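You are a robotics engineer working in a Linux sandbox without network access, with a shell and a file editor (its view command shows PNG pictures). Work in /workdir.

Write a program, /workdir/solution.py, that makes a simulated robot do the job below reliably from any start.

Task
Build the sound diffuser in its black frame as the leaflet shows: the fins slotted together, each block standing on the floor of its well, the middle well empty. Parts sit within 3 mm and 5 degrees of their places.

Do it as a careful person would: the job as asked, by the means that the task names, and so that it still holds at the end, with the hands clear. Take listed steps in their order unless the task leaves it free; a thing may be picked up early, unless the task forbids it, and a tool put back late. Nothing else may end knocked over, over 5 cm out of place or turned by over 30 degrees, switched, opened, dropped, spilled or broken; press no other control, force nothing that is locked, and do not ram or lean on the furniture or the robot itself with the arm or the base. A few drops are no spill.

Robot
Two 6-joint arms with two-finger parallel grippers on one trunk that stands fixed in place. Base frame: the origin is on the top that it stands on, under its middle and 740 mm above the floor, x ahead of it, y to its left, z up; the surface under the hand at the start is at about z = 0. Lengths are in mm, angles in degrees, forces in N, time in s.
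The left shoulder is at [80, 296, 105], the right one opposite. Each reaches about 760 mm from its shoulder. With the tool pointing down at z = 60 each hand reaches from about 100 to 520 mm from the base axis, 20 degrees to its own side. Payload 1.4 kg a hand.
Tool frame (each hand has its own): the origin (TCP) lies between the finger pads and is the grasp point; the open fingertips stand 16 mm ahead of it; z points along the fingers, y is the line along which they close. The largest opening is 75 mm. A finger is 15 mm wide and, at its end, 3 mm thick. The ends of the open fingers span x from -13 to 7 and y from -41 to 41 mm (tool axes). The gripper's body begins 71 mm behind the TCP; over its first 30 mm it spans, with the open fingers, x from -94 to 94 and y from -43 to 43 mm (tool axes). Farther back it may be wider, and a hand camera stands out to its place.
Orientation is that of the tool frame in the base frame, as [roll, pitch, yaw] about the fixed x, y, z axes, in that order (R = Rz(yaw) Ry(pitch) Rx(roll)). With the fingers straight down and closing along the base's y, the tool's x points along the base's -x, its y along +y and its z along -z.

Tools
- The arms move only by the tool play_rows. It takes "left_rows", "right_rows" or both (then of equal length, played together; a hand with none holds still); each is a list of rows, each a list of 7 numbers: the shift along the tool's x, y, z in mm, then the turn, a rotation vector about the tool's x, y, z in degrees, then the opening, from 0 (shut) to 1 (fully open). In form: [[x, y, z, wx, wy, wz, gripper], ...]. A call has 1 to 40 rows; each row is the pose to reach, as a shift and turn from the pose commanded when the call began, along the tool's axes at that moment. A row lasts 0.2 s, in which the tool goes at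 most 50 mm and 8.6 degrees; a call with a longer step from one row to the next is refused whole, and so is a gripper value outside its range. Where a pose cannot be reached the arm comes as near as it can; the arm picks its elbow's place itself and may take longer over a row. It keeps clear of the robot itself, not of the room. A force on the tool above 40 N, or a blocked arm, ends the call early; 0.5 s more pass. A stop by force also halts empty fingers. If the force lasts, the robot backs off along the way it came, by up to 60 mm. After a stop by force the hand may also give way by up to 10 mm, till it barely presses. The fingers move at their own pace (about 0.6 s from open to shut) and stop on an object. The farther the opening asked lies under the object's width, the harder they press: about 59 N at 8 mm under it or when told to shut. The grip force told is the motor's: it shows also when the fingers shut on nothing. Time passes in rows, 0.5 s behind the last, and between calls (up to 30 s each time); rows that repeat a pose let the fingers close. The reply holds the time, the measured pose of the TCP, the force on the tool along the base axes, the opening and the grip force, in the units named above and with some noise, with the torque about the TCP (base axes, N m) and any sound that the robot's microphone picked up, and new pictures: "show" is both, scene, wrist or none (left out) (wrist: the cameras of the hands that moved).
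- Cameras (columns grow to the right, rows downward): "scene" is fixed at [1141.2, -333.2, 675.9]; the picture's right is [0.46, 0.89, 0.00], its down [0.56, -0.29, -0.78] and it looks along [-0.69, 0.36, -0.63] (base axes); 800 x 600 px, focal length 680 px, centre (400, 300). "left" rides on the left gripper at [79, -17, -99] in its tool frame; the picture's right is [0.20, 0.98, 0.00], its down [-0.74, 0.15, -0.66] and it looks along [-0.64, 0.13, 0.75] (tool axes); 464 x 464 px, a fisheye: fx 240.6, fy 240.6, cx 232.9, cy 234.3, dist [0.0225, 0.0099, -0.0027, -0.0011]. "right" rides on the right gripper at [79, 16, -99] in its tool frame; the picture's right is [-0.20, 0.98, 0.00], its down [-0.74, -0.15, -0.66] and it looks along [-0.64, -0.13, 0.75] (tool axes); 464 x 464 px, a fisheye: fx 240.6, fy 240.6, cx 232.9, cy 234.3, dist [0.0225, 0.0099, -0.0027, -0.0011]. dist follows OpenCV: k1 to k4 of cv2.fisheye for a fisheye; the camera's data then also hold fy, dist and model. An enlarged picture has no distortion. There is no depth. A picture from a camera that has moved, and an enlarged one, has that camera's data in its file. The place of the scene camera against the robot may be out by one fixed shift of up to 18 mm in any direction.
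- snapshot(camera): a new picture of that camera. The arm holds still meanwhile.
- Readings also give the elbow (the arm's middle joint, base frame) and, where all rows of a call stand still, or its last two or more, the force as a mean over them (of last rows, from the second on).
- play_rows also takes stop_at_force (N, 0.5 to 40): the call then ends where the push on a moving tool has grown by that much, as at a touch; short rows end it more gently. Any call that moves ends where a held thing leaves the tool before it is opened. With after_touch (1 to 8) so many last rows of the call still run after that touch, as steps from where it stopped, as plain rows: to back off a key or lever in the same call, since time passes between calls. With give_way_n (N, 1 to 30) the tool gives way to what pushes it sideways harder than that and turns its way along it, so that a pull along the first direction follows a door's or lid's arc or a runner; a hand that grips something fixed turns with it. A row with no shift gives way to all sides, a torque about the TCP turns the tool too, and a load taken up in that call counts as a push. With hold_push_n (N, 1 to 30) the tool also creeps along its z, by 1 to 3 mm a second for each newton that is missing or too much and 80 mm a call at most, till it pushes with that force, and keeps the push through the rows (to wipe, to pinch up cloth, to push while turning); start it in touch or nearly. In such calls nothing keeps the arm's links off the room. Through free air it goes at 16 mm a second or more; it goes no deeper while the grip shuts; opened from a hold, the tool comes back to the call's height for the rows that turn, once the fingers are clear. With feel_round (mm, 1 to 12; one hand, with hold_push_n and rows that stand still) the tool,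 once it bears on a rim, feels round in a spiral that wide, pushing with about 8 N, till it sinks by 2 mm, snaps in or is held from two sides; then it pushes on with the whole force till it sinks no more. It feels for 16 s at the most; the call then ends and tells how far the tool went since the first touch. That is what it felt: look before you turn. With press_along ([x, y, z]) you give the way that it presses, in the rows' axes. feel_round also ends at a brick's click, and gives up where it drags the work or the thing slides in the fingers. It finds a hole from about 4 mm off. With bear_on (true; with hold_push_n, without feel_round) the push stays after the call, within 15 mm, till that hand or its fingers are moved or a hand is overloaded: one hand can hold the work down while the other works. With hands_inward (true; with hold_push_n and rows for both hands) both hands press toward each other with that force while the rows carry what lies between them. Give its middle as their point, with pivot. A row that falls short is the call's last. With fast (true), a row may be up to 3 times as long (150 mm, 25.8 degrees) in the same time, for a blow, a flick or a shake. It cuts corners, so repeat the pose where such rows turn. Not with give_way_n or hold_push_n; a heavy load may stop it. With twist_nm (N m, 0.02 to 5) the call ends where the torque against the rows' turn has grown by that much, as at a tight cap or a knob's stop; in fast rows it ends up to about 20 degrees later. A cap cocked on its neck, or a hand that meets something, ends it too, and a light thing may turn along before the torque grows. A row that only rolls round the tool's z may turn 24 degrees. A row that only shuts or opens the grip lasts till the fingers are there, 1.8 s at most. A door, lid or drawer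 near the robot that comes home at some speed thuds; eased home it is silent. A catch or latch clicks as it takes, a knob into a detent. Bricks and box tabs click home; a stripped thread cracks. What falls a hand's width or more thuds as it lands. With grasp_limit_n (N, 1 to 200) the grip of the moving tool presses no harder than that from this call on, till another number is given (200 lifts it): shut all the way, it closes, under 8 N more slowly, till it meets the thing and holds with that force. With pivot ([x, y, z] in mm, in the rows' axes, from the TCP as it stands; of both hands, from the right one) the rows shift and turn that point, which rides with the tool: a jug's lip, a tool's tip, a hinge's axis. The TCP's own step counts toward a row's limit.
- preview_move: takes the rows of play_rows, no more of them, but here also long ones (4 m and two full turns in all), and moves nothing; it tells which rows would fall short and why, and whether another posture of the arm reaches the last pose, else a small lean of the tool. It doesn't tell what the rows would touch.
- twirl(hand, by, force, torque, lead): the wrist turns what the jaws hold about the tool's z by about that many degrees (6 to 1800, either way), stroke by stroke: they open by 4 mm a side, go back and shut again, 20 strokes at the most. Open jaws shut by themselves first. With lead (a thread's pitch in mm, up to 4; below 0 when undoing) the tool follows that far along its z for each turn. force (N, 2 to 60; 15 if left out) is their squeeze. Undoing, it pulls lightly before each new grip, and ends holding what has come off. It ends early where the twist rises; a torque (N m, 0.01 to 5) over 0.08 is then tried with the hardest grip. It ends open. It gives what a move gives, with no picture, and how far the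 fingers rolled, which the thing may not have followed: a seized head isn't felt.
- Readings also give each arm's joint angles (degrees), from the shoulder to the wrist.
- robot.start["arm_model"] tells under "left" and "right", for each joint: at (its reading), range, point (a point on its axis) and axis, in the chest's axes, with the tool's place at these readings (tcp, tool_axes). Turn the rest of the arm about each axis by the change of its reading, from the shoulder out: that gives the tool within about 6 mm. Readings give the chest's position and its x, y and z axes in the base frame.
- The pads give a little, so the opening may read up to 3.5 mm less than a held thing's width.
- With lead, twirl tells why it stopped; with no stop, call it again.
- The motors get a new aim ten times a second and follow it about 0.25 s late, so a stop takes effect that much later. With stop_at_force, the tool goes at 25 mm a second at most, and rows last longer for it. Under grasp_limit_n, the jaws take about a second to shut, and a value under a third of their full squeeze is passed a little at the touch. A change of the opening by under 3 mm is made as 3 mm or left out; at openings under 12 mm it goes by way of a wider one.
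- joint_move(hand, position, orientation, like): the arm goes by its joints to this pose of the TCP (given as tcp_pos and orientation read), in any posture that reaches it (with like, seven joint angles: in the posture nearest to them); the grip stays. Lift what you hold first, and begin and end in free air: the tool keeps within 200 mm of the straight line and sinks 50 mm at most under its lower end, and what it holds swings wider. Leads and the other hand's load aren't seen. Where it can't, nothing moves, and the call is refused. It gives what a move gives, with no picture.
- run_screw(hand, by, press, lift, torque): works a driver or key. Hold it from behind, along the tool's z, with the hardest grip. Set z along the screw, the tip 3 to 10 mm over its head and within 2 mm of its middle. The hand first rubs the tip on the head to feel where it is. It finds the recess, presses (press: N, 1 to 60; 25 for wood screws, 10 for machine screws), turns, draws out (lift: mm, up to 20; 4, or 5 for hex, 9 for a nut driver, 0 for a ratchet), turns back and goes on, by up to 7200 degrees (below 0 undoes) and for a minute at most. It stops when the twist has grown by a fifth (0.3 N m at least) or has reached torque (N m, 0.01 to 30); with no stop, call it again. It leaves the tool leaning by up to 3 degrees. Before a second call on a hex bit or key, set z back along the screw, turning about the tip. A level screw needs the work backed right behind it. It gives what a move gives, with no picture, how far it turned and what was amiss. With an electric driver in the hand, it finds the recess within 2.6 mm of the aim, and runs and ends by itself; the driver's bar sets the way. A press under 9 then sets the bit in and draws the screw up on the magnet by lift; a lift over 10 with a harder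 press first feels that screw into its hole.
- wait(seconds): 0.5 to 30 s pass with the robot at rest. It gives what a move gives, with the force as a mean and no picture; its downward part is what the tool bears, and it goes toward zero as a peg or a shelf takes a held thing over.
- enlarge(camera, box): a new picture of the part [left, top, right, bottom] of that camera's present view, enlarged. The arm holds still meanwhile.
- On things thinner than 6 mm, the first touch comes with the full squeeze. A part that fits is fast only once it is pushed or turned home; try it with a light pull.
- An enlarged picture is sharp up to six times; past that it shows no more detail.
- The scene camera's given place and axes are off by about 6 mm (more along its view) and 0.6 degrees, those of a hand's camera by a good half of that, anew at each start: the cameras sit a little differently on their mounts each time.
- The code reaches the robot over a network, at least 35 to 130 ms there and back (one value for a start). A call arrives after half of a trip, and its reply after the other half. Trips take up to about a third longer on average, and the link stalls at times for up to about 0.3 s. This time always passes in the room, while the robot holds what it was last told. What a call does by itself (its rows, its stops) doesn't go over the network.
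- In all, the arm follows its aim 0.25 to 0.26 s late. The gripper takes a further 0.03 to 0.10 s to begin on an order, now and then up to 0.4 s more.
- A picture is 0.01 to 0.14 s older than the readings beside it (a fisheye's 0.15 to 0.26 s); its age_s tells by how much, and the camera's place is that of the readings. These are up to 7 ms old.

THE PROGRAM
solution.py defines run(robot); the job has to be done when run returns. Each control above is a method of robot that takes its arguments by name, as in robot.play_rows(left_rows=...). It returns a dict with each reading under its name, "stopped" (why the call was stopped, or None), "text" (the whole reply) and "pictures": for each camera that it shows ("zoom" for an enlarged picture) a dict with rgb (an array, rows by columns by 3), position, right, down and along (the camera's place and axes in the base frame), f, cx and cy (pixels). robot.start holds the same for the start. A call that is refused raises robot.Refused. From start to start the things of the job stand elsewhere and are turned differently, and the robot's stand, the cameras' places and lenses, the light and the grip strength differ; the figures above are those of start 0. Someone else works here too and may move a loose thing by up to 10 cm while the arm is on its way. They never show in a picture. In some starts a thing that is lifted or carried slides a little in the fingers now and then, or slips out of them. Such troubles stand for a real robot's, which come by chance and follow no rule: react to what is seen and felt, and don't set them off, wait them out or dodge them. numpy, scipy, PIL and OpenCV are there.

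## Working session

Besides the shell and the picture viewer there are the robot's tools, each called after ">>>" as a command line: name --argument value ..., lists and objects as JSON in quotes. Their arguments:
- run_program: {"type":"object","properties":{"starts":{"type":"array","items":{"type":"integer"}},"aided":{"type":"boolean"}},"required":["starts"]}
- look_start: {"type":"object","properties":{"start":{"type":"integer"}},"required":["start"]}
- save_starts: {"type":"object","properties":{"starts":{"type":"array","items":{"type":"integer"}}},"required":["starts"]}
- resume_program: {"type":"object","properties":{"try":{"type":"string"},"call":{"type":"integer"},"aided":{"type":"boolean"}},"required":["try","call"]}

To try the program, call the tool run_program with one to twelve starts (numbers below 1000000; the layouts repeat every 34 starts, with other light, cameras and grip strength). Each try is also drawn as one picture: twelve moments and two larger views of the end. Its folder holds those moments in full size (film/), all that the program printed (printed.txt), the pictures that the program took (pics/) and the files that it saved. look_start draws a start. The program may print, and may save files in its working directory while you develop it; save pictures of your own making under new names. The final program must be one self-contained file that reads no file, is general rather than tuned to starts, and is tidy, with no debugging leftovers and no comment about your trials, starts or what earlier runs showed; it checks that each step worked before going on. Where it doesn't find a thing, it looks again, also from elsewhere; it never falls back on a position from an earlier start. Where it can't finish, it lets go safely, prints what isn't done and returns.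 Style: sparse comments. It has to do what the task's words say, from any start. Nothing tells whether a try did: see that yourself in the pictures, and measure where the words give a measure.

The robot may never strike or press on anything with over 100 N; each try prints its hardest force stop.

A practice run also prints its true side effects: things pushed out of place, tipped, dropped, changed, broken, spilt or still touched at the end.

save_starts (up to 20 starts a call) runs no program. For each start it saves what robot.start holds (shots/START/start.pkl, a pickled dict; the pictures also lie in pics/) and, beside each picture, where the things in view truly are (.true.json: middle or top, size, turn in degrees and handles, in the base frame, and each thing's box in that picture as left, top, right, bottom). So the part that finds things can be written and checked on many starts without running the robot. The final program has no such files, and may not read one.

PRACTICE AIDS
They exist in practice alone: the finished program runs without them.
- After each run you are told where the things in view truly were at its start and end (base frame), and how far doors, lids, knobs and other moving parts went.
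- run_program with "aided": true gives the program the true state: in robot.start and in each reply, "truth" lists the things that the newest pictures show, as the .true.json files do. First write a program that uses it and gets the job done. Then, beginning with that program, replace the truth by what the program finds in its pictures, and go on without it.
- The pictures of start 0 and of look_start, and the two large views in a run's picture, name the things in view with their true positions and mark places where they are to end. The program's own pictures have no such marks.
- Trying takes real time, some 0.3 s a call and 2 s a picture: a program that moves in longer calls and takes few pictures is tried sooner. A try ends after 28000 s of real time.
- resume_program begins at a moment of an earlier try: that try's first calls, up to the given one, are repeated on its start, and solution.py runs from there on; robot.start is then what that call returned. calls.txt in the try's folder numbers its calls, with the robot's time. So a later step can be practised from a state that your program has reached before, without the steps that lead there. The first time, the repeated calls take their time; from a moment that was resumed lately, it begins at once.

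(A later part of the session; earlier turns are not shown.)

```bash
cd /workdir && cat src/arm.py src/world.py
```

```text
MIRROR = np.diag([1.0, -1, 1, 1])
OPEN = 75.0


class Trouble(Exception):
    """A step did not work."""


def read_pose(reply, hand='right'):
    return pose(Rotation.from_euler('xyz', reply[hand + '_orientation'], degrees=True).as_matrix(), reply[hand + '_tcp_pos'])


def moved(T, d):
    return pose(None, d) @ T


def turned(T, axis, degrees, point):
    return pose(None, point) @ pose(rot(axis, degrees)) @ pose(None, -np.asarray(point)) @ T


def apart(A, B):
    return np.linalg.norm(A[:3, 3] - B[:3, 3]), np.linalg.norm(rotvec(A[:3, :3].T @ B[:3, :3]))


def between(A, B, mm=8.0, degrees=4.0):
    """Poses on the straight way from A to B, without A."""
    w = rotvec(B[:3, :3] @ A[:3, :3].T)
    n = math.ceil(max(*np.array(apart(A, B)) / (mm, degrees), 0.1))
    return [pose(rot(w, k / n) @ A[:3, :3], A[:3, 3] + (B[:3, 3] - A[:3, 3]) * k / n) for k in range(1, n + 1)]


def sweep(a, b, mm=28.0, degrees=5.5):
    """Postures on the way by the joints from a to b, without a."""
    n = 1
    while True:
        way = [a + (b - a) * k / n for k in range(n + 1)]
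        poses = [chain(q)[0] for q in way]
        worst = np.max([np.array(apart(A, B)) / (mm, degrees) for A, B in zip(poses, poses[1:])])
        if worst <= 1:
            return way[1:]
        n = max(n + 1, int(n * worst))


def rows_for(start, poses, opening):
    steps = [inv(start) @ T for T in poses]
    return [[float(v) for v in (*S[:3, 3], *rotvec(S[:3, :3]), opening / OPEN)] for S in steps]


def within_reach(T):
    """The pose nearest to T, leaning outward and drawn in as far as the arm needs."""
    for _ in range(60):
        q, stretch = joints(T)
        out = rot(EZ, q[0]) @ EX
        if stretch < 6:
            T = moved(T, -6 * out)
        elif q[3] > 82:
            T = turned(T, np.cross(out, EZ), 2, T[:3, 3])
        else:
            break
    return T


def rise(T, height, step=15.0):
    """Poses from T straight up to that height, leaning as the arm needs."""
    lift = max(height - T[2, 3], 0)
    return [T] + [within_reach(moved(T, (0, 0, z))) for z in np.linspace(0, lift, 1 + math.ceil(lift / step))[1:]]


def easy(poses, stretch=10.0):
    """Whether the arm reaches these poses with something to spare."""
    return all(left > stretch and (q > LOW + 6).all() and (q < HIGH - 6).all() and cramp(T, q) > 12
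               for T, (q, left) in zip(poses, map(joints, poses)))


def park_left(robot):
    """Raise the idle left hand above everything on the table."""
    start = read_pose(robot.start, 'left')
    x, y, z = start[:3, 3]
    way = [joints(MIRROR @ start @ MIRROR)[0]]
    for p, tilt in (((min(x, 300), -y, z + 25), 10), ((300, -300, 320), 40), ((360, -320, 400), 55)):
        way += sweep(way[-1], joints(within_reach(pose(tool_axes(0, tilt), p)))[0])
    robot.play_rows(left_rows=rows_for(start, [MIRROR @ chain(q)[0] @ MIRROR for q in way[1:]], OPEN))


class Arm:
    """The right arm. Friction makes each joint trail its aim, so the aim leads by what was last found."""

    def __init__(self, robot, world):
        self.robot, self.world, self.reply = robot, world, robot.start
        self.aim, self.opening = world.q.copy(), OPEN
        self.lead = np.array([[-0.25, -0.9, -0.75, -0.5, -0.45, -0.33], [0.25, 0.9, 0.4, 0.7, 0.45, 0.33]])

    @property
    def place(self):
        return self.world.hand.place

    @property
    def load(self):
        return next((t for t in self.world.things if t.parent is self.world.hand), None)

    def outline(self):
        """Balls round the hand and its load, in the tool frame."""
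        load = [balls(apply(self.load.T, shell(self.load.kind)))] if self.load else []
        return np.vstack([hand_points(round(max(self.world.gap, self.opening)))] + load)

    def call(self, control, **arguments):
        try:
            self.reply = getattr(self.robot, control)(**arguments)
        except self.robot.Refused as refusal:
            raise Trouble(str(refusal))
        self.world.follow(read_pose(self.reply))
        self.world.gap = self.reply['right_finger_gap']
        return self.reply

    def anchor(self):
        """Give the arm an absolute aim where it stands, in free air."""
        T = self.world.reading
        angles = Rotation.from_matrix(T[:3, :3]).as_euler('xyz', degrees=True)
        aim = self.world.q.copy()
        self.call('joint_move', hand='right', position=T[:3, 3].tolist(), orientation=angles.tolist())
        self.aim = aim

    def play(self, aims, **how):
        way = [self.aim]
        for q in aims:
            way += sweep(way[-1], q, 47, 8.2)
        while len(way) > 1:
            part, way = way[1:41], way[40:]
            rows = rows_for(chain(self.aim)[0], [chain(q)[0] for q in part], self.opening)
            reply = self.call('play_rows', right_rows=rows, **how)
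            if reply['stopped'] or 'right hand out of reach' in reply['text']:
                self.aim = self.world.q.copy()
                raise Trouble(reply['stopped'] or 'the arm fell short')
            self.aim = part[-1]

    def run(self, way, learn=0.2, **how):
        """Bring the readings through these postures."""
        aims, last = [], self.world.q
        slack, travel = np.clip(self.aim - last, *(1.4 * self.lead)), np.zeros(6)
        for q in way:
            step = np.where(np.abs(q - last) > 0.12, q - last, 0)
            travel = np.where(step * travel < 0, 0, travel) + step
            slack = np.where(step, self.lead[np.int32(step > 0), range(6)], slack)
            last = last + step
            aims.append(last + slack)
        for q in way[:-1]:
            self.world.pass_by(q)
        self.play(aims, **how)
        gain = learn * (np.abs(travel) > 1.5)
        self.lead[np.int32(travel > 0), range(6)] += gain * np.clip(last - self.world.q, -0.5, 0.5)

    def reaches(self, T):
        q = self.world.readings_for(T)
        return joints(T)[1] > 0 and (q > LOW).all() and (q < HIGH).all() and cramp(T, q) > 0

    def posture(self, T):
        if not self.reaches(T):
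            raise Trouble('a pose is out of reach')
        return self.world.readings_for(T)

    def line(self, *poses, mm=12.0, **how):
        way, last = [], self.place
        for T in poses:
            way, last = way + between(last, T, mm), T
        self.run([self.posture(T) for T in way], **how)

    def settle(self, T, mm=2.0):
        """Urge on the joints that have stuck short of the pose."""
        for _ in range(2):
            if apart(self.place, T)[0] > mm:
                miss, slack = self.posture(T) - self.world.q, self.aim - self.world.q
                self.play([self.aim + np.where(np.abs(miss) > 0.1, miss - np.where(miss * slack < 0, 1.5 * slack, 0), 0)])

    def lift(self, mm):
        self.line(*rise(self.place, self.place[2, 3] + mm)[1:], mm=16, learn=0)

    def travel(self, goal, margin=16.0):
        """Go up, over and down again, as low as keeps the hand and its load clear of everything."""
        world, start, shape = self.world, self.place, self.outline()
        others = [t for t in world.things if t is not self.load]
        for least in (margin, 3):
            for height in np.arange(min(start[2, 3], goal[2, 3]), 420, 15):
                up, down = rise(start, height), rise(goal, height)[::-1]
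                if not all(map(self.reaches, up[1:] + down)):
                    break
                over = sweep(world.readings_for(up[-1]), world.readings_for(down[0]))
                poses = [world.base @ chain(q + world.basis @ world.errors)[0] for q in over]
                if room([up[-1]] + poses, shape, others) > least and min(map(cramp, poses, over)) > 5:
                    return self.run([self.posture(T) for T in up[1:]] + over + [self.posture(T) for T in down[1:]])
        raise Trouble('there is no free way')

    def grip(self, opening):
        self.opening = opening
        self.play([self.aim])
        return self.world.gap

    def look(self):
        self.play([self.aim], show='wrist')
        return self.world.view(self.reply['pictures']['right'])
def adjoint(T):
    return about(T[:3, 3]) @ np.kron(np.eye(2), T[:3, :3])


def planar(x, y, yaw=0.0, z=0.0):
    return pose(rot(EZ, yaw), (x, y, z))


def yaw_of(T):
    return math.degrees(math.atan2(T[1, 0], T[0, 0]))


def untwist(T):
    return np.r_[T[:3, 3], np.radians(rotvec(T[:3, :3]))]


def variances(mm, degrees):
    return np.r_[np.ones(3) * mm, np.ones(3) * np.radians(degrees)] ** 2


def error_basis(q, play):
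    """How far each joint truly stands from its reading: per offset, per give under weight and per backlash."""
    T, axes, points = chain(q)
    masses = [((points[1] + points[2]) / 2, 1.5), ((points[2] + points[3]) / 2, 1.0), (points[3], 0.45),
              (points[4], 0.4), (apply(T, (-44, 0, -100)), 0.7)]
    torque = [sum(m * np.cross(p - points[i], -0.00981 * EZ) @ axes[i] for p, m in masses[max(i - 1, 0):]) for i in range(6)]
    return np.hstack([np.eye(6), np.diag(torque)[:, 1:], np.diag(-play)[:, [0, 4]]])


class Thing:
    """Something rigid at T in its parent's frame, or in the base frame if it has none."""

    def __init__(self, kind, T, parent=None):
        self.kind, self.T, self.parent, self.slot = kind, T, parent, None

    @property
    def place(self):
        return self.T if self.parent is None else self.parent.place @ self.T

    def rides_on(self, other):
        return self is other or self.parent is not None and self.parent.rides_on(other)


class World:
    """A Kalman filter over the arm's errors, the hand camera's mount and the places of all things."""

    WANDER = variances(1.1, 0.22)
    BIAS = 0.3

    def __init__(self, reading, mount):
        self.errors = np.r_[np.zeros(6), 0.03, 0.3, 0, 0, 0, 0.14, 0.07]
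        self.P = np.diag(np.r_[0.01, 1.5, 2.5, 2, 1.5, 2, 0.1, 0.35, 0.5, 0.4, 0.4, 0.05, 0.05] ** 2)
        self.nodes, self.things, self.spare = [], [], []
        self.reading, self.gap = reading, 75.0
        self.q, self.play = joints(reading)[0], np.zeros(6)
        self.stand = self.add('stand', planar(*SHOULDER[:2]), None, (0, 0, 6), (0.7, 0.9, 0))
        self.flange = Thing('flange', reading, self.stand)
        self.hand = self.add('hand', np.eye(4), self.flange, 0.9, 0.18)
        self.camera = self.add('camera', mount, self.hand, (3, 3, 5), 0.3)
        self.follow(reading)

    def add(self, kind, T, parent, mm, degrees):
        thing = Thing(kind, T, parent)
        if not self.spare:
            self.spare.append(slice(len(self.P), len(self.P) + 6))
            self.P = np.pad(self.P, (0, 6))
        thing.slot = self.spare.pop()
        self.nodes.append(thing)
        if kind in SHAPES:
            self.things.append(thing)
        self.put(thing, T, parent, mm, degrees)
        return thing

    def remove(self, thing):
        self.things.remove(thing)
        self.nodes.remove(thing)
        self.spare.append(thing.slot)

    def put(self, thing, T, parent, mm, degrees):
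        """Give a thing a new place, with sigmas along its own axes."""
        thing.T, thing.parent = T, parent
        self.P[thing.slot] = self.P[:, thing.slot] = 0
        self.loosen(thing, mm, degrees)

    def leave(self, thing, T, mm, degrees):
        """The hand has left a thing on the table at T, so the thing shares the hand's error."""
        self.put(thing, T, None, 0, 0)
        share = np.diag(np.concatenate((mm, degrees)) > 0) @ adjoint(inv(T)) @ self.jacobian(self.hand)
        self.P[thing.slot] = share @ self.P
        self.P[:, thing.slot] = self.P @ share.T
        self.loosen(thing, mm, degrees)

    def loosen(self, thing, mm, degrees):
        self.P[thing.slot, thing.slot] += np.diag(variances(mm, degrees))

    def pass_by(self, q):
        self.play = np.clip(self.play + (q - self.q) / 0.14, -1, 1)
        self.q = q

    def follow(self, reading):
        """Take in a new reading of the tool's pose."""
        step = inv(self.reading) @ reading
        way = np.linalg.norm(step[:3, 3]) + 3 * np.linalg.norm(rotvec(step[:3, :3]))
        keep, s = math.exp(-way / 200 - 0.05 * min(way / 3, 1)), self.hand.slot
        self.hand.T = twist(keep * untwist(self.hand.T))
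        self.P[s] *= keep
        self.P[:, s] *= keep
        self.P[s, s] += (1 - keep ** 2) * np.diag(self.WANDER)
        self.reading = reading
        self.pass_by(joints(reading)[0])
        self.basis = error_basis(self.q, self.play)
        self.place_flange()

    def place_flange(self):
        T, axes, points = chain(self.q + self.basis @ self.errors)
        self.base = self.stand.T @ planar(*-SHOULDER[:2])
        self.flange.T = planar(*-SHOULDER[:2]) @ T
        self.arm_jacobian = adjoint(self.base) @ np.radians(np.vstack([np.cross(points, axes).T, axes.T])) @ self.basis

    def readings_for(self, T):
        """The joint readings at which the tool truly stands at T, with the backlash as it lies now."""
        keep = math.exp(-np.linalg.norm(T[:3, 3] - self.hand.place[:3, 3]) / 200)
        q = true = joints(inv(self.base) @ T @ twist(-keep * untwist(self.hand.T)))[0]
        for _ in range(2):
            q = true - error_basis(q, self.play) @ self.errors
        return q

    def jacobian(self, thing):
        J = np.zeros((6, len(self.P)))
        while thing is not None:
            if thing is self.flange:
                J[:, :len(self.errors)] = self.arm_jacobian
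            else:
                J[:, thing.slot] = adjoint(thing.place)
            thing = thing.parent
        return J

    def shift(self, x):
        self.errors = self.errors + x[:len(self.errors)]
        for node in self.nodes:
            node.T = node.T @ twist(x[node.slot])
        self.place_flange()

    def view(self, pic):
        view = View(pic)
        view.T = self.camera.place
        return view

    def bodies(self, things=None):
        return [(t.place, SHAPES[t.kind], MATERIAL[t.kind]) for t in (self.things if things is None else things)] + [
            (self.hand.place, hand_solids(self.gap, 1.0), 'hand')]

    def noise(self, view, T, solids):
        """What it does to a fit that a body's edges all lie a part of a pixel off."""
        corners = apply(T, np.concatenate([s.corners for s in solids]))
        ray = corners.mean(0) - view.T[:3, 3]
        far, size = np.linalg.norm(ray), np.linalg.norm(corners.std(0))
        mm = self.BIAS * far / view.f
        axes = np.linalg.svd(ray[None])[2].T
        return spread(pose(axes, corners.mean(0)), (mm * far / size, mm, mm), math.degrees(mm / size))

    def fit(self, view, thing, doubt=None):
        """Fit a thing, with what rides on it, to the picture. The belief stays as it is."""
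        view.T = self.camera.place
        if thing is self.hand:
            bodies, moving = [(thing.place, tip_solids(self.gap), 'black')], [0]
        else:
            bodies = self.bodies()
            moving = [i for i, t in enumerate(self.things) if t.rides_on(thing)]
        H = self.jacobian(thing) - self.jacobian(self.camera)
        noise = self.noise(view, *bodies[moving[0]][:2])
        S = H @ self.P @ H.T + noise
        if doubt is not None:
            S = S + spread(thing.place, *doubt)
        fit = Fit(view, bodies, moving, S)
        fit.thing, fit.noise, fit.doubt = thing, noise, doubt
        return fit

    def believe(self, fit):
        thing, I = fit.thing, np.eye(6)
        if fit.doubt is not None:
            self.loosen(thing, *fit.doubt)
        seen = inv(self.camera.place) @ fit.D @ thing.place
        blur = adjoint(fit.D @ thing.place).T @ np.linalg.inv(I + fit.info @ fit.noise)
        info, pull = blur @ fit.info @ adjoint(fit.D @ thing.place), blur @ fit.pull
        done = np.zeros(len(self.P))
        for _ in range(4):
            H = adjoint(inv(thing.place)) @ (self.jacobian(thing) - self.jacobian(self.camera))
            gain = self.P @ H.T @ np.linalg.inv(I + info @ H @ self.P @ H.T)
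            miss = untwist(inv(thing.place) @ self.camera.place @ seen)
            step = gain @ (pull + info @ (miss + H @ done)) - done
            self.shift(step)
            done += step
        self.P = self.P - gain @ info @ H @ self.P
        self.P = (self.P + self.P.T) / 2

    def best_fit(self, view, thing, doubt=None, gain=0.03):
        """With a doubt, the thing may have moved by so much, if that fits better by the gain."""
        fits = [self.fit(view, thing)] + ([self.fit(view, thing, doubt)] if doubt else [])
        return max(fits, key=lambda f: f.quality - gain * bool(f.doubt))

    def accept(self, view, fit, least):
        if fit.quality > least:
            self.believe(fit)
        view.T = self.camera.place
        return fit.quality > least

    def observe(self, view, thing, least=0.25, doubt=None, gain=0.03):
        return self.accept(view, self.best_fit(view, thing, doubt, gain), least)

    def seek(self, view, thing, guesses, least, doubt=None):
        """Take in a thing that stands near one of these places in its parent's frame."""
        old, fits = thing.T, []
        for thing.T in guesses:
            fits.append((self.fit(view, thing, doubt), thing.T))
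        fit, T = max(fits, key=lambda f: f[0].quality)
        thing.T = T if fit.quality > least else old
        # A guess comes from the picture, so it must tell nothing about the arm.
        fit.doubt = doubt and tuple(5 * np.array(d) for d in doubt)
        return self.accept(view, fit, least)
```

```bash
cd /workdir && cat src/kin.py src/shapes.py src/space.py src/find.py
```

```text
import functools
import itertools
import math

import cv2
import numpy as np
from scipy.spatial import ConvexHull
from scipy.spatial.transform import Rotation

EX, EY, EZ = np.eye(3)


def rot(axis, degrees):
    return cv2.Rodrigues(np.asarray(axis, float) * math.radians(degrees))[0]


def pose(R=None, p=(0, 0, 0)):
    T = np.eye(4)
    if R is not None:
        T[:3, :3] = R
    T[:3, 3] = p
    return T


def inv(T):
    return pose(T[:3, :3].T, -T[:3, :3].T @ T[:3, 3])


def apply(T, P):
    return np.asarray(P, float) @ T[:3, :3].T + T[:3, 3]


def rotvec(R):
    return np.degrees(Rotation.from_matrix(R).as_rotvec())


def tool_axes(heading, tilt):
    """Fingers leaning by tilt from straight down toward heading, closing on a level line."""
    return rot(EZ, heading) @ rot(EY, -tilt) @ np.diag([-1.0, 1.0, -1.0])


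SHOULDER, CAMERA = np.array([60.0, -300, 105]), (79.0, 16.0, -99.0)
LOW = np.array([-148, -88, 14, -88, 2, -118.0])
HIGH = np.array([173, 118, 170, 88, 178, 118.0])


def joints(T):
    """The right arm's joint angles for a tool pose, and the stretch (mm) left in it."""
    x, z = T[:3, 0], T[:3, 2]
    w = T[:3, 3] - 166.3 * z - 44 * x - SHOULDER
    az = math.atan2(w[1], w[0])
    er = np.array([math.cos(az), math.sin(az), 0])
    et = np.array([-er[1], er[0], 0])
    lean = math.atan2(z @ er, -z[2])
    r = math.hypot(w[0], w[1]) - 20 - 74 * math.sin(lean)
    h = w[2] + 74 * math.cos(lean)
    d = math.hypot(r, h)
    a, b = 264.0, 252.24
    bend = math.acos(np.clip((d * d - a * a - b * b) / (2 * a * b), -1, 1))
    q2 = math.degrees(math.atan2(r, h) - math.atan2(b * math.sin(bend), a + b * math.cos(bend)))
    q3 = math.degrees(bend) + 13.76
    q4 = 180 - math.degrees(lean) - q2 - q3
    q5 = 90 - math.degrees(math.asin(np.clip(z @ et, -1, 1)))
    x0 = -(math.cos(lean) * er + math.sin(lean) * EZ)
    q6 = math.degrees(math.atan2(np.cross(x0, x) @ z, x0 @ x))
    return np.array([math.degrees(az), q2, q3, q4, q5, q6]), a + b - d


def cramp(T, q):
    """How far the hand and its camera are from meeting the arm's own shoulder."""
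    out = rot(EZ, q[0]) @ EX
    upper = math.sin(math.radians(q[1])) * out + math.cos(math.radians(q[1])) * EZ
    camera = apply(T, CAMERA) - SHOULDER - 20 * out
    radius = math.dist(T[:2, 3], SHOULDER[:2])
    return min(np.linalg.norm(camera - max(camera @ upper, 0) * upper) - 67, radius - 120, max(3 * (145 - q[2]), radius - 190))


def chain(q):
    """The right arm at these angles: the tool's pose, and each joint's axis and a point on it."""
    points = np.array([(60, -300, 64), (80, -300, 105), (80, -300, 369), (325, -300, 429), (325, -300, 355), (325, -300, 355.0)])
    axes = np.array([EZ, EY, EY, EY, -EX, -EZ])
    T = np.eye(4)
    for i, turn in enumerate(np.asarray(q) - (0, 0, 90, 90, 90, 0)):
        points[i], axes[i] = apply(T, points[i]), T[:3, :3] @ axes[i]
        T = pose(None, points[i]) @ pose(rot(axes[i], turn)) @ pose(None, -points[i]) @ T
    return T @ pose(tool_axes(0, 0), (281, -300, 188.7)), axes, points
PITCH, FLOOR, RIM, FIN_HEIGHT, BLOCK = 41.0, 18.0, 36.0, 34.0, 36.0
FRAME_SIZE = (225.0, 143.0)
RACK_SIZE = (100.0, 230.0)
RACK_FLOOR, RACK_TOP = 5.0, 14.0
HEIGHT = {'maple': 50.0, 'bamboo': 68.0, 'padauk': 86.0, 'walnut': 104.0}
LENGTH = {'long': 210.0, 'short': 128.0}
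TONE = {'table': (0, 0, 0), 'black': (-0.75, 0.27, -0.01), 'fin': (-0.23, 0.84, 0.07), 'maple': (0.2, 0.53, 0.04),
        'bamboo': (-0.25, 1.37, 0.26), 'padauk': (-0.55, 1.35, -0.23), 'walnut': (-0.78, 0.8, -0.03),
        'paper': (0.45, 0.3, 0.0)}
MATERIALS = list(TONE) + ['hand']


class Solid:
    """A convex body: its corners, its face planes (n.p <= d) and its edges."""

    def __init__(self, corners):
        self.corners = np.array(corners, float)
        eq = np.unique(np.round(ConvexHull(self.corners).equations, 6), axis=0)
        self.n, self.d = eq[:, :3], -eq[:, 3]
        on = (np.abs(self.corners @ self.n.T - self.d) < 1e-3).astype(int)
        i, j = np.nonzero(np.triu(on @ on.T >= 2, 1))
        self.edges = np.stack([self.corners[i], self.corners[j]], 1)


def box(xs, ys, zs):
    return Solid([(x, y, z) for x in xs for y in ys for z in zs])


def tooth(a, b, foot, end, across, along_x=True, cut=(1.5, 1.5)):
    """A strip from a to b whose free end has chamfered corners."""
    back = math.copysign(1, foot - end)
    outline = {(a, foot), (b, foot), (a, end + back * cut[0]), (a + cut[0], end),
               (b, end + back * cut[1]), (b - cut[1], end)}
    return Solid([(u, v, z) if along_x else (v, u, z) for u, z in outline for v in across])


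def spans(half, wells, slot=4.5):
    """The stretches between the slots of a row of wells."""
    cuts = [(i - (wells - 2) / 2) * PITCH for i in range(wells - 1)]
    return list(zip([-half] + [c + slot / 2 for c in cuts], [c - slot / 2 for c in cuts] + [half]))


def frame_solids():
    x, y = FRAME_SIZE[0] / 2, FRAME_SIZE[1] / 2
    solids = [box((-x, x), (-y, y), (0, FLOOR))]
    for s in (-1, 1):
        solids += [box((-x, x), (s * (y - 7), s * y), (FLOOR, RIM)), box((s * (x - 7), s * x), (7 - y, y - 7), (FLOOR, RIM))]
        solids += [tooth(a, b, FLOOR, RIM, (s * (y - 12), s * (y - 7))) for a, b in spans(x - 7, 5)]
        solids += [tooth(a, b, FLOOR, RIM, (s * (x - 12), s * (x - 7)), False) for a, b in spans(y - 12, 3)]
    return solids


def fin_solids(kind):
    half, mid = LENGTH[kind] / 2, FIN_HEIGHT / 2
    wells, spine, end = (5, 0, FIN_HEIGHT) if kind == 'long' else (3, FIN_HEIGHT, 0)
    return [box((-half, half), (-2, 2), (spine, mid))] + [tooth(a, b, mid, end, (-2, 2)) for a, b in spans(half, wells)]


RACK_SLOTS = [(k - 2.5) * 38.0 for k in range(6)]


def rack_solids():
    x, y = RACK_SIZE[0] / 2, RACK_SIZE[1] / 2
    bars = zip([-y] + [s + 2.5 for s in RACK_SLOTS], [s - 2.5 for s in RACK_SLOTS] + [y])
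    return [box((-x, x), (-y, y), (0, RACK_FLOOR))] + [box((-x, x), ys, (RACK_FLOOR, RACK_TOP)) for ys in bars]


def hand_solids(gap, grow=0.0):
    """Fingers and body in the tool frame."""
    solids = [box((-96 - grow, 10 + grow), (-46 - grow, 46 + grow), (-170, -66 + grow))]
    for s in (-1, 1):
        for levels in (((16, -5, 3), (5, -13, 5), (-18, -23, 10)), ((-18, -23, 10), (-42, -48, 18)),
                       ((-42, -48, 18), (-58, -94, 24), (-71, -94, 24))):
            solids.append(Solid([(x, s * y, z + grow * (z > 10)) for z, back, thick in levels
                                 for x in (back - grow, 7 + grow) for y in (gap / 2 - grow, gap / 2 + thick + grow)]))
    return solids


def tip_solids(gap):
    return [Solid([(x, s * (gap / 2 + y), z) for z, back, thick in ((16, -5, 2.75), (-6, -24, 6.65))
                   for x in (back, 6) for y in (0, thick)]) for s in (-1, 1)]


SHAPES = {'frame': frame_solids(), 'rack': rack_solids(), 'long': fin_solids('long'), 'short': fin_solids('short'),
          'leaflet': [box((-210, 210), (0, 4), (0, 297))], **{kind: [box((-18, 18), (-18, 18), (0, h))] for kind, h in HEIGHT.items()}}
MATERIAL = {'frame': 'black', 'rack': 'fin', 'long': 'fin', 'short': 'fin', 'leaflet': 'paper', **{kind: kind for kind in HEIGHT}}
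def frame_bounds():
    x, y = FRAME_SIZE[0] / 2, FRAME_SIZE[1] / 2
    return [((-x, -y, 0), (x, y, FLOOR)), ((-x, -y, 0), (x, 12 - y, RIM)), ((-x, y - 12, 0), (x, y, RIM)),
            ((-x, -y, 0), (12 - x, y, RIM)), ((x - 12, -y, 0), (x, y, RIM))]


def extent(kind):
    corners = np.concatenate([s.corners for s in SHAPES[kind]])
    return corners.min(0), corners.max(0)


BOUNDS = {kind: np.array(frame_bounds() if kind == 'frame' else [extent(kind)]) for kind in SHAPES}
LEFT_ARM = np.eye(4), np.array([(-20, 235, 0), (135, 370, 400)])


@functools.cache
def hand_points(gap):
    """Balls (x, y, z, radius) in the tool frame that outline the fingers, the hand's body and the camera."""
    points = []
    for z in (16, 11, 5, -3, -10, -18, -26, -34, -42, -50, -58, -68):
        back, thick = (np.interp(-z, (-16, -5, 18, 42, 58), v) for v in ((-5, -13, -23, -48, -94), (3, 5, 10, 18, 24)))
        points += [(x, s * y, z, 0) for x in np.linspace(back, 6, 3 - int(back / 20)) for y in (gap / 2, gap / 2 + thick) for s in (-1, 1)]
    points += [(x, y, z, 8) for x in np.linspace(-88, 2, 6) for y in np.linspace(-38, 38, 5) for z in (-76, -110, -150)
               if z == -76 or x in (-88, 2) or abs(y) == 38]
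    points += [(*CAMERA, 18.5), (60, 12, -112, 12), (40, 8, -124, 12), (20, 4, -136, 12), (-44, 0, -175, 45)]
    return np.array(points, float)


@functools.cache
def shell(kind):
    """Points on the box round a thing."""
    low, high = extent(kind)
    grid = np.stack(np.meshgrid(*(np.linspace(a, b, 2 + int((b - a) / 14)) for a, b in zip(low, high))), -1).reshape(-1, 3)
    return grid[(np.isclose(grid, low) | np.isclose(grid, high)).any(1)]


def balls(points):
    return np.pad(points, ((0, 0), (0, 1)))


def swept(poses, shape):
    return np.vstack([np.column_stack([apply(T, shape[:, :3]), shape[:, 3]]) for T in poses] or [shape[:0]])


def room(poses, shape, things, table=True):
    """The least distance between a shape of balls, taken through these poses, and the things, the trunk or the table."""
    cloud = swept(poses, shape)
    P, radius = cloud[:, :3], cloud[:, 3]
    least = (np.hypot(P[:, 0], P[:, 1]) - np.interp(P[:, 2], (45, 52, 95, 110), (46, 32, 32, 16)) - radius).min(initial=100)
    if table:
        least = (P[:, 2] - radius).min(initial=least)
    for T, (low, high) in [LEFT_ARM] + [(t.place, b) for t in things for b in BOUNDS[t.kind]]:
        over = np.abs(apply(inv(T), P) - (low + high) / 2) - (high - low) / 2
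        least = (np.linalg.norm(np.maximum(over, 0), axis=1) + np.minimum(over.max(1), 0) - radius).min(initial=least)
    return least
BOX_EDGES = np.array([s for s in np.ndindex(3, 3, 3) if s.count(1) == 1]) - 1


def covered(view, bodies):
    """Which pixels show one of these bodies."""
    w, h = view.size // 3
    uv = (np.stack(np.meshgrid(np.arange(w), np.arange(h)), -1).reshape(-1, 2) + 0.5) * view.size / (w, h) - 0.5
    hit = cast(view.T[:3, 3], view.rays(uv), bodies)[0][:, 0] >= 0
    mask = np.float32(hit | ~view.shows(uv, 0)).reshape(h, w)
    return cv2.resize(mask, tuple(view.size)) > 0.4


def likeness(view):
    """For each material, how likely each pixel shows it. Tones count from the table's, the bluest thing in sight."""
    tone = tones(view.rgb)
    lit = tone[tone[..., 0] > 3.8]
    tone = tone - np.median(lit[lit[:, 1] < np.percentile(lit[:, 1], 8) + 0.08], 0)
    odds = {m: np.exp(-0.5 * (((tone - t) / (0.38, 0.07 + 0.07 * t[1], 0.035 + 0.12 * abs(t[2]))) ** 2).sum(2))
            for m, t in TONE.items()}
    total = sum(odds.values()) + 0.01
    return {m: np.float32(odd / total) for m, odd in odds.items()}


def lookup(view, image, P):
    uv = np.rint(view.project(P)).astype(int)
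    return image[np.clip(uv[..., 1], 0, image.shape[0] - 1), np.clip(uv[..., 0], 0, image.shape[1] - 1)]


def spot(view, like, hidden, size, band, area, level=0.0):
    """Scores and poses at that level where a box of this size fills an outline of its colour."""
    half = np.array(size) / 2
    like = np.where(hidden, np.float32(0.4), like)
    centres = np.array([(x, y, level + half[2]) for x in np.arange(*area[:2], band) for y in np.arange(*area[2:], band)])
    centres = centres[view.shows(view.project(centres)) & (lookup(view, cv2.blur(like * ~hidden, (5, 5)), centres) > 0.35)]
    points = BOX_EDGES[:, None] + (BOX_EDGES == 0)[:, None] * np.array([-0.75, -0.25, 0.25, 0.75])[:, None]
    found = []
    step = 90 / math.ceil(max(half[:2]) * 1.6 / band)
    for yaw in np.arange(0, 90 if size[0] == size[1] else 180, step):
        R = rot(EZ, yaw)
        eye = (view.T[:3, 3] - centres) @ R
        outline = (eye[:, None] * BOX_EDGES > half).sum(2) == 1
        inner, outer = (lookup(view, like, centres[:, None, None] + (points * h) @ R.T).mean(2)
                        for h in (np.maximum(half - band, 0), half + band))
        score = ((inner - 0.7 * outer) * outline).sum(1) / np.maximum(outline.sum(1), 1)
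        found += [(s, *c[:2], yaw) for s, c in zip(score, centres) if s > 0.25]
    best = []
    for f in sorted(found, reverse=True):
        if all(math.dist(f[1:3], b[1:3]) > max(min(half[:2]), 15) for b in best):
            best.append(f)
    return [(score, planar(x, y, yaw, level)) for score, x, y, yaw in best]


def spot_leaflet(view, like):
    """The score and pose of the leaning leaflet, by the white border along its foot and up its sides."""
    lean = pose(rot(EX, -30))
    border = np.array([(x, 0, 0, 0, 0, 1) for x in range(-180, 181, 40)] + [(210 * s, 0, z, -s, 0, 0) for s in (-1, 1) for z in (15, 35, 55)])
    feet = np.array([(x, y, 0) for x in range(400, 850, 6) for y in range(0, 300, 4)])
    best = []
    for yaw in range(-40, 41, 2):
        inner, outer = (lookup(view, like, feet[:, None] + apply(planar(0, 0, yaw) @ lean, border[:, :3] + d * border[:, 3:])) for d in (5, -6))
        score = (inner - outer).mean(1)
        best.append((score.max(), planar(*feet[score.argmax(), :2], yaw) @ lean))
    return max(best, key=lambda b: b[0])
```

```bash
cd /workdir && cat src/view.py; cat tmp/devrun.py tmp/exp9.py; cat tmp/smoke.py; cat tmp/mock.py
```

```text
def tones(rgb):
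    """Log brightness, warmth and greenness; a colour cast only shifts them."""
    r, g, b = np.moveaxis(np.log(np.asarray(rgb, np.float32) + 8), -1, 0)
    return np.stack([(r + g + b) / 3, r - b, g - (r + b) / 2], -1)


TONES = np.array(list(TONE.values()) + [TONE['black']])


class View:
    """A picture with its lens and its camera pose T."""

    def __init__(self, pic):
        self.rgb = cv2.GaussianBlur(np.asarray(pic['rgb'], np.float32), (0, 0), 0.7)
        u, _, vt = np.linalg.svd(np.stack([pic['right'], pic['down'], pic['along']], 1))
        self.T = pose(u @ vt, pic['position'])
        self.f, self.centre = float(pic['f']), np.array([pic['cx'], pic['cy']]) - 0.5
        self.dist = pic.get('dist')
        self.size = np.array(self.rgb.shape[1::-1])

    def bent(self, angle):
        return angle * (1 + sum(k * angle ** (2 * i + 2) for i, k in enumerate(self.dist)))

    def project(self, P):
        C = apply(inv(self.T), P)
        if self.dist is None:
            return self.centre + self.f * C[..., :2] / np.maximum(C[..., 2:], 1e-3)
        r = np.hypot(C[..., 0], C[..., 1]) + 1e-9
        angle = np.minimum(np.arctan2(r, C[..., 2]), 1.5)
        return self.centre + self.f * C[..., :2] * (self.bent(angle) / r)[..., None]

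    def rays(self, uv):
        xy = (np.asarray(uv, float) - self.centre) / self.f
        r = np.linalg.norm(xy, axis=-1, keepdims=True) + 1e-9
        angle = np.arctan(r)
        if self.dist is not None:
            angle = r
            for _ in range(5):
                angle = angle * r / self.bent(angle)
        return np.concatenate([xy / r * np.sin(angle), np.cos(angle)], -1) @ self.T[:3, :3].T

    def shows(self, uv, border=3):
        ok = ((uv > border) & (uv < self.size - 1 - border)).all(-1)
        if self.dist is not None:
            ok &= np.linalg.norm(uv - self.centre, axis=-1) < 1.1 * self.f - border
        return ok

    def sample(self, uv):
        return cv2.remap(self.rgb, np.float32(uv[..., 0]), np.float32(uv[..., 1]), cv2.INTER_LINEAR,
                         borderMode=cv2.BORDER_REPLICATE)


def cast(origin, dirs, bodies):
    """For each ray: the index of the body and solid that it meets first, the distance and the face's plane."""
    best = np.full(len(dirs), 1e5)
    hit = np.full((len(dirs), 2), -1)
    plane = np.tile([0.0, 0, 1, 0], (len(dirs), 1))
    for b, (T, solids, _) in enumerate(bodies):
        o, local = apply(inv(T), origin), dirs @ T[:3, :3]
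        for s, solid in enumerate(solids):
            to = solid.corners - o
            to /= np.linalg.norm(to, axis=1, keepdims=True)
            mid = to.mean(0)
            idx = np.nonzero(local @ mid >= (to @ mid).min() - 1e-9 if (to @ mid).min() > 0 else best > 0)[0]
            if not len(idx):
                continue
            slope = local[idx] @ solid.n.T + 1e-12
            t = (solid.d - solid.n @ o) / slope
            enter = np.where(slope < 0, t, -1e9)
            face, near = enter.argmax(1), enter.max(1)
            ok = (near < np.where(slope > 0, t, 1e9).min(1)) & (near > 0) & (near < best[idx])
            idx, face = idx[ok], face[ok]
            best[idx], hit[idx] = near[ok], (b, s)
            n = solid.n[face] @ T[:3, :3].T
            plane[idx] = np.column_stack([n, solid.d[face] + n @ T[:3, 3]])
    return hit, best, plane


class Edges:
    """Points on the visible edges of some bodies, and how much the picture looks like an edge beside each."""

    def __init__(self, view, bodies, wanted, reach, spacing=4.0):
        P, along, owner = [], [], []
        for b in wanted:
            T, solids, _ = bodies[b]
            E = apply(T, np.concatenate([s.edges for s in solids]))
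            which = np.concatenate([[i] * len(s.edges) for i, s in enumerate(solids)])
            d = E[:, 1] - E[:, 0]
            px = np.linalg.norm(np.diff(view.project(E), axis=1)[:, 0], axis=1)
            count = np.minimum(px / spacing, np.linalg.norm(d, axis=1) / 1.5).astype(int)
            k = np.repeat(np.arange(len(E)), count)
            at = (np.arange(len(k)) - np.repeat(np.cumsum(count) - count, count) + 0.5) / count[k]
            P.append(E[k, 0] + d[k] * at[:, None])
            along.append(d[k] / np.linalg.norm(d[k], axis=1, keepdims=True))
            owner.append(np.column_stack([np.full(len(k), b), which[k]]))
        P, along, owner = map(np.concatenate, (P, along, owner))
        uv = view.project(P)
        keep = view.shows(uv, 5)
        P, along, owner, uv = P[keep], along[keep], owner[keep], uv[keep]
        t = view.project(P + 0.1 * along) - uv
        t /= np.linalg.norm(t, axis=1, keepdims=True) + 1e-12
        n = np.column_stack([-t[:, 1], t[:, 0]])
        material = np.array([MATERIALS.index(m) for _, _, m in bodies] + [0])
        (h0, _, f0), (h1, _, f1) = (cast(view.T[:3, 3], view.rays(uv + s * n), bodies) for s in (-1.6, 1.6))
        m0, m1 = material[h0[:, 0]], material[h1[:, 0]]
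        own = [(h == owner).all(1) & (np.abs((f[:, :3] * P).sum(1) - f[:, 3]) < 0.01) for h, f in ((h0, f0), (h1, f1))]
        alike = (m0 == m1) & ((f0[:, :3] * f1[:, :3]).sum(1) > 0.9)
        keep = (own[0] | own[1]) & ~alike & (np.maximum(m0, m1) < MATERIALS.index('hand'))
        self.P, self.body, self.uv, self.n = P[keep], owner[keep, 0], uv[keep], n[keep]
        self.outline = (m0 != m1)[keep]
        self.reach = reach
        self.slope = np.stack([((view.project(self.P + 0.05 * e) - self.uv) * self.n).sum(1) / 0.05 for e in np.eye(3)], 1)
        self.score = self.offset = np.zeros((0, 2 * reach + 1))
        if keep.any():
            self.measure(view, t[keep], (TONES[m1] - TONES[m0])[keep])

    def measure(self, view, t, step):
        s = np.arange(-self.reach - 3, self.reach + 4)
        line = self.uv[:, None] + s[:, None] * self.n[:, None]
        rgb = np.mean([view.sample(line + k * t[:, None]) for k in (-2, -1, 0, 1, 2)], 0)
        rise = np.linalg.norm(rgb[:, 2:] - rgb[:, :-2], axis=2)
        a, b, c = rise[:, 1:-3], rise[:, 2:-2], rise[:, 3:-1]
        peak = (b > a) & (b >= c) & view.shows(line[:, 3:-3])
        self.offset = s[3:-3] + np.where(peak, 0.5 * (a - c) / np.minimum(a - 2 * b + c, -1e-6), 0)
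        tone = tones(rgb)
        change = (tone[:, 5:-1] - tone[:, 1:-5]) * (0.45, 1, 1.5)
        want = step * (0.45, 1, 1.5)
        match = (change * want[:, None]).sum(2) / ((want ** 2).sum(1)[:, None] + 1e-6)
        contrast = b / (rgb[:, 3:-3].mean(2) + 25)
        self.score = peak * np.where(self.outline[:, None], np.clip(match * 1.5, 0, 1) * contrast / (contrast + 0.05),
                                     0.6 * contrast ** 2 / (contrast ** 2 + 0.12 ** 2))

    def nearest(self, expect, width):
        """The best edge near the expected offsets: its offset and its weight."""
        w = self.score * np.exp(-0.5 * ((self.offset - expect[:, None]) / np.reshape(width, (-1, 1))) ** 2)
        k = w.argmax(1)
        rows = np.arange(len(k))
        return self.offset[rows, k], w[rows, k]

    def shifts(self):
        """Pixels across each edge for a twist (mm, radians about the base origin) of its body."""
        return np.column_stack([self.slope, np.cross(self.P, self.slope)])


def twist(d):
    return pose(Rotation.from_rotvec(d[3:]).as_matrix(), d[:3])


def about(p):
    """Maps a twist about the point p to the same twist about the base origin."""
    A = np.eye(6)
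    A[:3, 3:] = np.cross(p, np.eye(3)).T
    return A


def spread(T, mm, degrees):
    """Covariance of a twist about the base origin, from sigmas along the axes of the pose T."""
    A = about(T[:3, 3]) @ np.kron(np.eye(2), T[:3, :3])
    return A @ np.diag(np.r_[np.ones(3) * mm, np.ones(3) * np.radians(degrees)] ** 2 + 1e-12) @ A.T


def search(edges, J, start, root, rng):
    """Best parameters for edges that lie J.z off, by a population that narrows down on the picture's edges."""
    reach = edges.reach
    pick = rng.permutation(len(J))[:350]
    J, score = J[pick], np.pad(edges.score[pick], ((0, 0), (1, 1)))
    rows = np.arange(len(J))[:, None]
    Z = start + rng.standard_normal((1500, J.shape[1])) @ root.T
    width = max(reach / 8, 1.5)
    while True:
        table = np.zeros_like(score)
        for k in range(-int(2 * width), int(2 * width) + 1):
            table = np.maximum(table, np.roll(score, k, 1) * math.exp(-0.5 * (k / width) ** 2))
        table[:, [0, -1]] = 0
        for _ in range(2):
            at = np.clip(np.rint(J @ Z.T).astype(int) + reach + 1, 0, 2 * reach + 2)
            value = table[rows, at].mean(0) - 0.002 * (Z ** 2).sum(1)
            Z = Z[np.argsort(-value)[:60]]
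            step = np.linalg.cholesky(np.linalg.inv(J.T @ J / len(J) / (0.7 * width) ** 2 + 4 * np.linalg.inv(root @ root.T)))
            Z = np.vstack([Z, np.repeat(Z, 14, 0) + rng.standard_normal((840, J.shape[1])) @ step.T])
        if width <= 1.5:
            return Z[:60]
        width = max(width / 1.6, 1.5)


def settle(edges, J, z, base, widths):
    """Weighted least squares on the nearest edges; z is whitened, so its prior is the unit ball."""
    for width in widths:
        offset, w = edges.nearest(J @ (z - base), width)
        w = w * min(1.0, 120 / (w.sum() + 1e-9)) / (0.8 * width) ** 2
        info = (J.T * w) @ J
        z = np.linalg.solve(info + np.eye(len(z)), (J.T * w) @ (offset + J @ base))
    return z, info, edges.nearest(J @ (z - base), 1.2)[1]


class Fit:
    """The rigid move D of the wanted bodies that lays their edges on those of the picture."""

    def __init__(self, view, bodies, wanted, cov):
        rng = np.random.default_rng(0)
        pivot = np.mean([bodies[b][0][:3, 3] for b in wanted], 0)
        back = np.linalg.inv(about(pivot))
        L = np.linalg.cholesky(back @ cov @ back.T + 1e-10 * np.eye(6))
        z, root = np.zeros(6), 1.4 * np.eye(6)
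        self.D, self.quality, self.count = np.eye(4), 0.0, 0
        edges = Edges(view, bodies, wanted, 1)
        for turn in range(4):
            if len(edges.P) < 8:
                return
            J = edges.shifts() @ about(pivot) @ L
            reach = int(np.clip(2.6 * np.percentile(np.linalg.norm(J @ root, axis=1), 75), 4, 70))
            moved = [(self.D @ T if b in wanted else T, s, m) for b, (T, s, m) in enumerate(bodies)]
            edges = Edges(view, moved, wanted, reach)
            if len(edges.P) < 8:
                return
            J, base = edges.shifts() @ about(pivot) @ L, z
            starts = [z]
            if reach > 5:
                starts += list(base + search(edges, J, np.zeros(6), root, rng)[:48:6])
            tries = [settle(edges, J, s, base, (2.5, 1.8, 1.2, 1.0)) for s in starts]
            z, info, w = max(tries, key=lambda t: t[2].mean() - 0.002 * t[0] @ t[0])
            self.D = pose(None, pivot) @ twist(L @ z) @ pose(None, -pivot)
            moved_px = np.abs(J @ (z - base)).mean()
            root = np.linalg.cholesky(np.linalg.inv(J.T @ J / len(J) / (0.5 + 0.08 * moved_px) ** 2 + np.eye(6)))
            if moved_px < 1.0 and reach < 12:
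                break
        self.quality, self.count = float(w.mean()) * (len(w) >= 12), len(w)
        W = np.linalg.inv(about(pivot) @ L)
        self.info, self.pull = W.T @ info @ W, W.T @ z

import pickle,time,traceback,os
np.set_printoptions(precision=2,suppress=True,linewidth=200)
_log=open('log.txt','w',buffering=1)
def log(*a): print(*a,file=_log)
def draw(view,bodies,name,sc=2):
    e=Edges(view,bodies,range(len(bodies)-1),3,4) if len(bodies)>1 else None
    im=(255*(view.rgb[:,:,::-1]/255.)**.75).astype(np.uint8);im=cv2.resize(im,None,fx=sc,fy=sc,interpolation=cv2.INTER_CUBIC)
    if e and len(e.P):
        for u,k in zip(e.uv,e.nearest(np.zeros(len(e.P)),1.2)[1]): cv2.circle(im,tuple(np.int32(((u+.5)*sc-.5)*16)),16,(0,255,0) if k>.25 else (0,0,255),-1,cv2.LINE_AA,4)
    cv2.imwrite(name+'.jpg',im)
_rec=open('replies.pkl','wb')
def record(n,name,k,r):
    r=dict(r);r['pictures']={c:{**p,'rgb':cv2.imencode('.png',np.asarray(p['rgb'],np.uint8))[1]} for c,p in (r.get('pictures') or {}).items() if c!='left'}
    pickle.dump((n,name,k,r),_rec);_rec.flush()
def where(e): return ' '.join(f'{f.name}:{f.lineno}' for f in traceback.extract_tb(e.__traceback__)[-5:])
class Counter:
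    """counts calls, logs them"""
    def __init__(s,robot,n=0): s.robot,s.n,s.start,s.Refused=robot,n,robot.start,robot.Refused;s.last=robot.start;record(n,'start',{},robot.start)
    def __getattr__(s,name):
        def call(**k):
            flush()
            r=getattr(s.robot,name)(**k);s.n+=1;s.last=r;record(s.n,name,k,r)
            if 'show' not in k and 'right_ft_force' in r:
                log(f"#{s.n} t{r.get('t',0):.0f} {name} {len(k.get('right_rows',[]))} {[(a,b) for a,b in k.items() if 'rows' not in a] or ''} F",np.array(r['right_ft_force']),'gap',r['right_finger_gap'],r['right_gripper_force'],r['stopped'] or '',*[l for l in r['text'].split('\n') if 'sound' in l.lower() or 'heard' in l.lower()])
            return r
        return call
_pending=[];_J=[]
def flush():
    while _pending:
        n,v,w=_pending.pop();v.T=w.camera.place
        if DRAW: draw(v,w.bodies(),f'v{n:03d}')
DRAW=True
import collections
_look=Arm.look
def look(self):
    v=_look(self);_pending.append((self.robot.n,v,self.world));log(f'#{self.robot.n} look at',self.place[:3,3]);return v
Arm.look=look
_fit=World.fit
def fit(self,view,thing,*a,**k):
    f=_fit(self,view,thing,*a,**k)
    log(f'     fit {thing.kind}{"?" if f.doubt else ""} q{f.quality:.2f} n{f.count}',apply(f.D,thing.place[:3,3])-thing.place[:3,3],rotvec(f.D[:3,:3]));return f
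World.fit=fit
_line=Arm.line
def line(self,*poses,**k):
    ok=_line(self,*poses,**k);log('     line to',poses[-1][:3,3],'miss',self.place[:3,3]-poses[-1][:3,3],rotvec(self.place[:3,:3]@poses[-1][:3,:3].T));return ok
Arm.line=line
def save(job,name=''):
    flush();r=job.arm.robot;job.arm.robot=None
    state={k:v for k,v in job.__dict__.items()}
    def plain(o,seen):
        if isinstance(o,tuple): return tuple(plain(v,seen) for v in o)
        if isinstance(o,(Thing,World,Arm,View)):
            if id(o) not in seen: seen[id(o)]=d={'__c':type(o).__name__};d.update({k:plain(v,seen) for k,v in o.__dict__.items()})
            return seen[id(o)]
        if isinstance(o,list): return [plain(v,seen) for v in o]
        if isinstance(o,dict): return {k:plain(v,seen) for k,v in o.items()}
        return o
    pickle.dump(plain(state,{}),open(f'state{r.n:03d}.pkl','wb'));job.arm.robot=r;log(f'=== saved {r.n} {name}')
def load(robot,path):
    def build(o,seen):
        if isinstance(o,dict) and '__c' in o:
            if id(o) not in seen:
                seen[id(o)]=x=object.__new__(globals()[o['__c']]);x.__dict__.update({k:build(v,seen) for k,v in o.items() if k!='__c'})
            return seen[id(o)]
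        if isinstance(o,(list,tuple)): return type(o)([build(v,seen) for v in o])
        if isinstance(o,dict): return {k:build(v,seen) for k,v in o.items()}
        return o
    job=object.__new__(Job);job.__dict__.update(build(pickle.load(open('/workdir/runs/'+path,'rb')),{}))
    job.arm.robot=Counter(robot,int(path[-7:-4]));return job
def run(robot):
    t=time.time()
    try: main(robot)
    except Exception as e: log('!!! END',repr(e),where(e));print('END',repr(e),where(e))
    flush();log('real',time.time()-t,'cpu',time.process_time())
_watch=Job.watch
def rel(job,fin):
    if not job.empty_seats(): return
    D=inv(job.frame.place@job.empty_seats()[0][1])@fin.place
    if fin.kind in LENGTH:
        h=LENGTH[fin.kind]/2;log('   REL near',apply(D,(-h,0,0))+(h,0,0),'far',apply(D,(h,0,0))-(h,0,0),'roll',rotvec(D[:3,:3])[0].round(2))
    else:
        log('   REL',D[:3,3],min((rotvec((D@q)[:3,:3]) for q in QUARTERS),key=np.linalg.norm))
def watch(self,thing):
    r=_watch(self,thing);rel(self,thing);return r
Job.watch=watch
def traced(name,keep=False):
    f=getattr(Job,name)
    def g(self,*a,**k):
        log(f'=== {name}',*[x if isinstance(x,str) else (x.kind,x.place[:3,3]) if isinstance(x,Thing) else x[:3,3] for x in a if isinstance(x,(str,Thing)) or getattr(x,'shape',0)==(4,4)])
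        r=f(self,*a,**k)
        if keep: save(self,keep)
        return r
    setattr(Job,name,g)
for _n in ('fill_well','fill_grooves','set_aside','move_frame','put_down','put_block','stand_fin','grip_middle'): traced(_n)
traced('release','in')
_survey=Job.survey
def survey(self):
    _survey(self);log('=== survey missing',[k for k in [*LENGTH,*HEIGHT] for _ in range(self.missing(k))],'not upright',[(t.kind,t.place[:3,3]) for t in self.world.things if t.place[2,2]<.8],'frame',self.frame.place[:2,3]);save(self,'survey')
Job.survey=survey
_settle=Arm.settle
def settle_(self,T,*a):
    _settle(self,T,*a);log('     settled miss',self.place[:3,3]-T[:3,3],rotvec(self.place[:3,:3]@T[:3,:3].T))
Arm.settle=settle_
def proceed(job,step):
    seen=collections.Counter()
    for attempt in range(12):
        try:
            step();step=job.recover;job.work();job.arm.look();log('=== DONE');print('DONE');return
        except Trouble as trouble:
            step=job.recover
            log('!!! TROUBLE',trouble,where(trouble));print('trouble at',job.arm.robot.n,str(trouble)[:70]);save(job,'trouble')
            job.arm.robot.snapshot(camera='scene')
            seen[len(job.empty_seats()),str(trouble)[:12]]+=1
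            if max(seen.values())>1: return
def main(robot):
    job=Job(Counter(robot));park_left(job.arm.robot);proceed(job,job.survey)
"""replay the first recorded replies through solution.py to catch name errors"""
import sys,os,pickle,cv2
os.makedirs('/tmp/smoke',exist_ok=True);os.chdir('/tmp/smoke')
R=[]
with open('/workdir/runs/027_start7/replies.pkl','rb') as f:
    while True:
        try: n,name,k,r=pickle.load(f)
        except EOFError: break
        for p in r['pictures'].values(): p['rgb']=cv2.imdecode(p['rgb'],1)
        R.append(r)
class Robot:
    Refused=type('Refused',(Exception,),{});start=R[0];i=0
    def __getattr__(s,name):
        def call(**k):
            s.i+=1
            if s.i>=len(R): print('smoke ok');sys.exit()
            return R[s.i]
        return call
g={};exec(compile(open('/workdir/solution.py').read(),'solution.py','exec'),g);g['run'](Robot())
"""dry run of the planning from a surveyed state: no pictures, ideal arm.  mock.py state.pkl ..."""
exec(open('/workdir/tmp/dev.py').read())
import traceback,time
class Fake:
    Refused=RuntimeError
    def __init__(s,job): s.job=job;s.T=chain(job.arm.aim)[0];s.gap=job.world.gap;s.n=0;s.t=0;s.least=99
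    def reply(s):
        s.n+=1;s.t+=.7
        return dict(right_tcp_pos=s.T[:3,3],right_orientation=Rotation.from_matrix(s.T[:3,:3]).as_euler('xyz',degrees=True),right_finger_gap=s.gap,stopped=None,text='',right_gripper_force=55,right_ft_force=[0,0,0])
    def joint_move(s,**k): return s.reply()
    def play_rows(s,right_rows,**k):
        w=right_rows[-1];s.T=s.T@pose(Rotation.from_rotvec(np.radians(w[3:6])).as_matrix(),w[:3]);s.t+=.2*len(right_rows)
        if w[6]>0: s.gap=w[6]*75
        elif s.gap>1 and s.was>0:
            p=apply(s.job.arm.place,(0,0,10));t=min(s.job.world.things,key=lambda t:room([pose(None,p)],np.zeros((1,4)),[t],False))
            s.gap=3 if t.kind in LENGTH else 11.8 if t.kind=='frame' else 35
        s.was=w[6];return s.reply()
    was=1
World.observe=World.seek=lambda *a,**k:True
Arm.look=lambda s:None;Job.sees_frame=lambda *a:True
def dry(path,verbose=False):
    job=state(path);job.arm.robot=r=Fake(job);job.arm.lead*=0;job.arm.aim=job.world.q.copy();r.T=chain(job.arm.aim)[0];t=time.process_time()
    try:
        job.work();print(path,'ok',r.n,round(r.t),'cpu',round(time.process_time()-t),np.round(apart(job.frame.place,job.home)))
    except Exception as e: print(path,len(job.empty_seats()),repr(e),' '.join(f'{f.name}:{f.lineno}' for f in traceback.extract_tb(e.__traceback__)[-4:]))
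    return job
if __name__=='__main__':
    for p in sys.argv[1:]: dry(p[5:] if p.startswith('runs/') else p)
```

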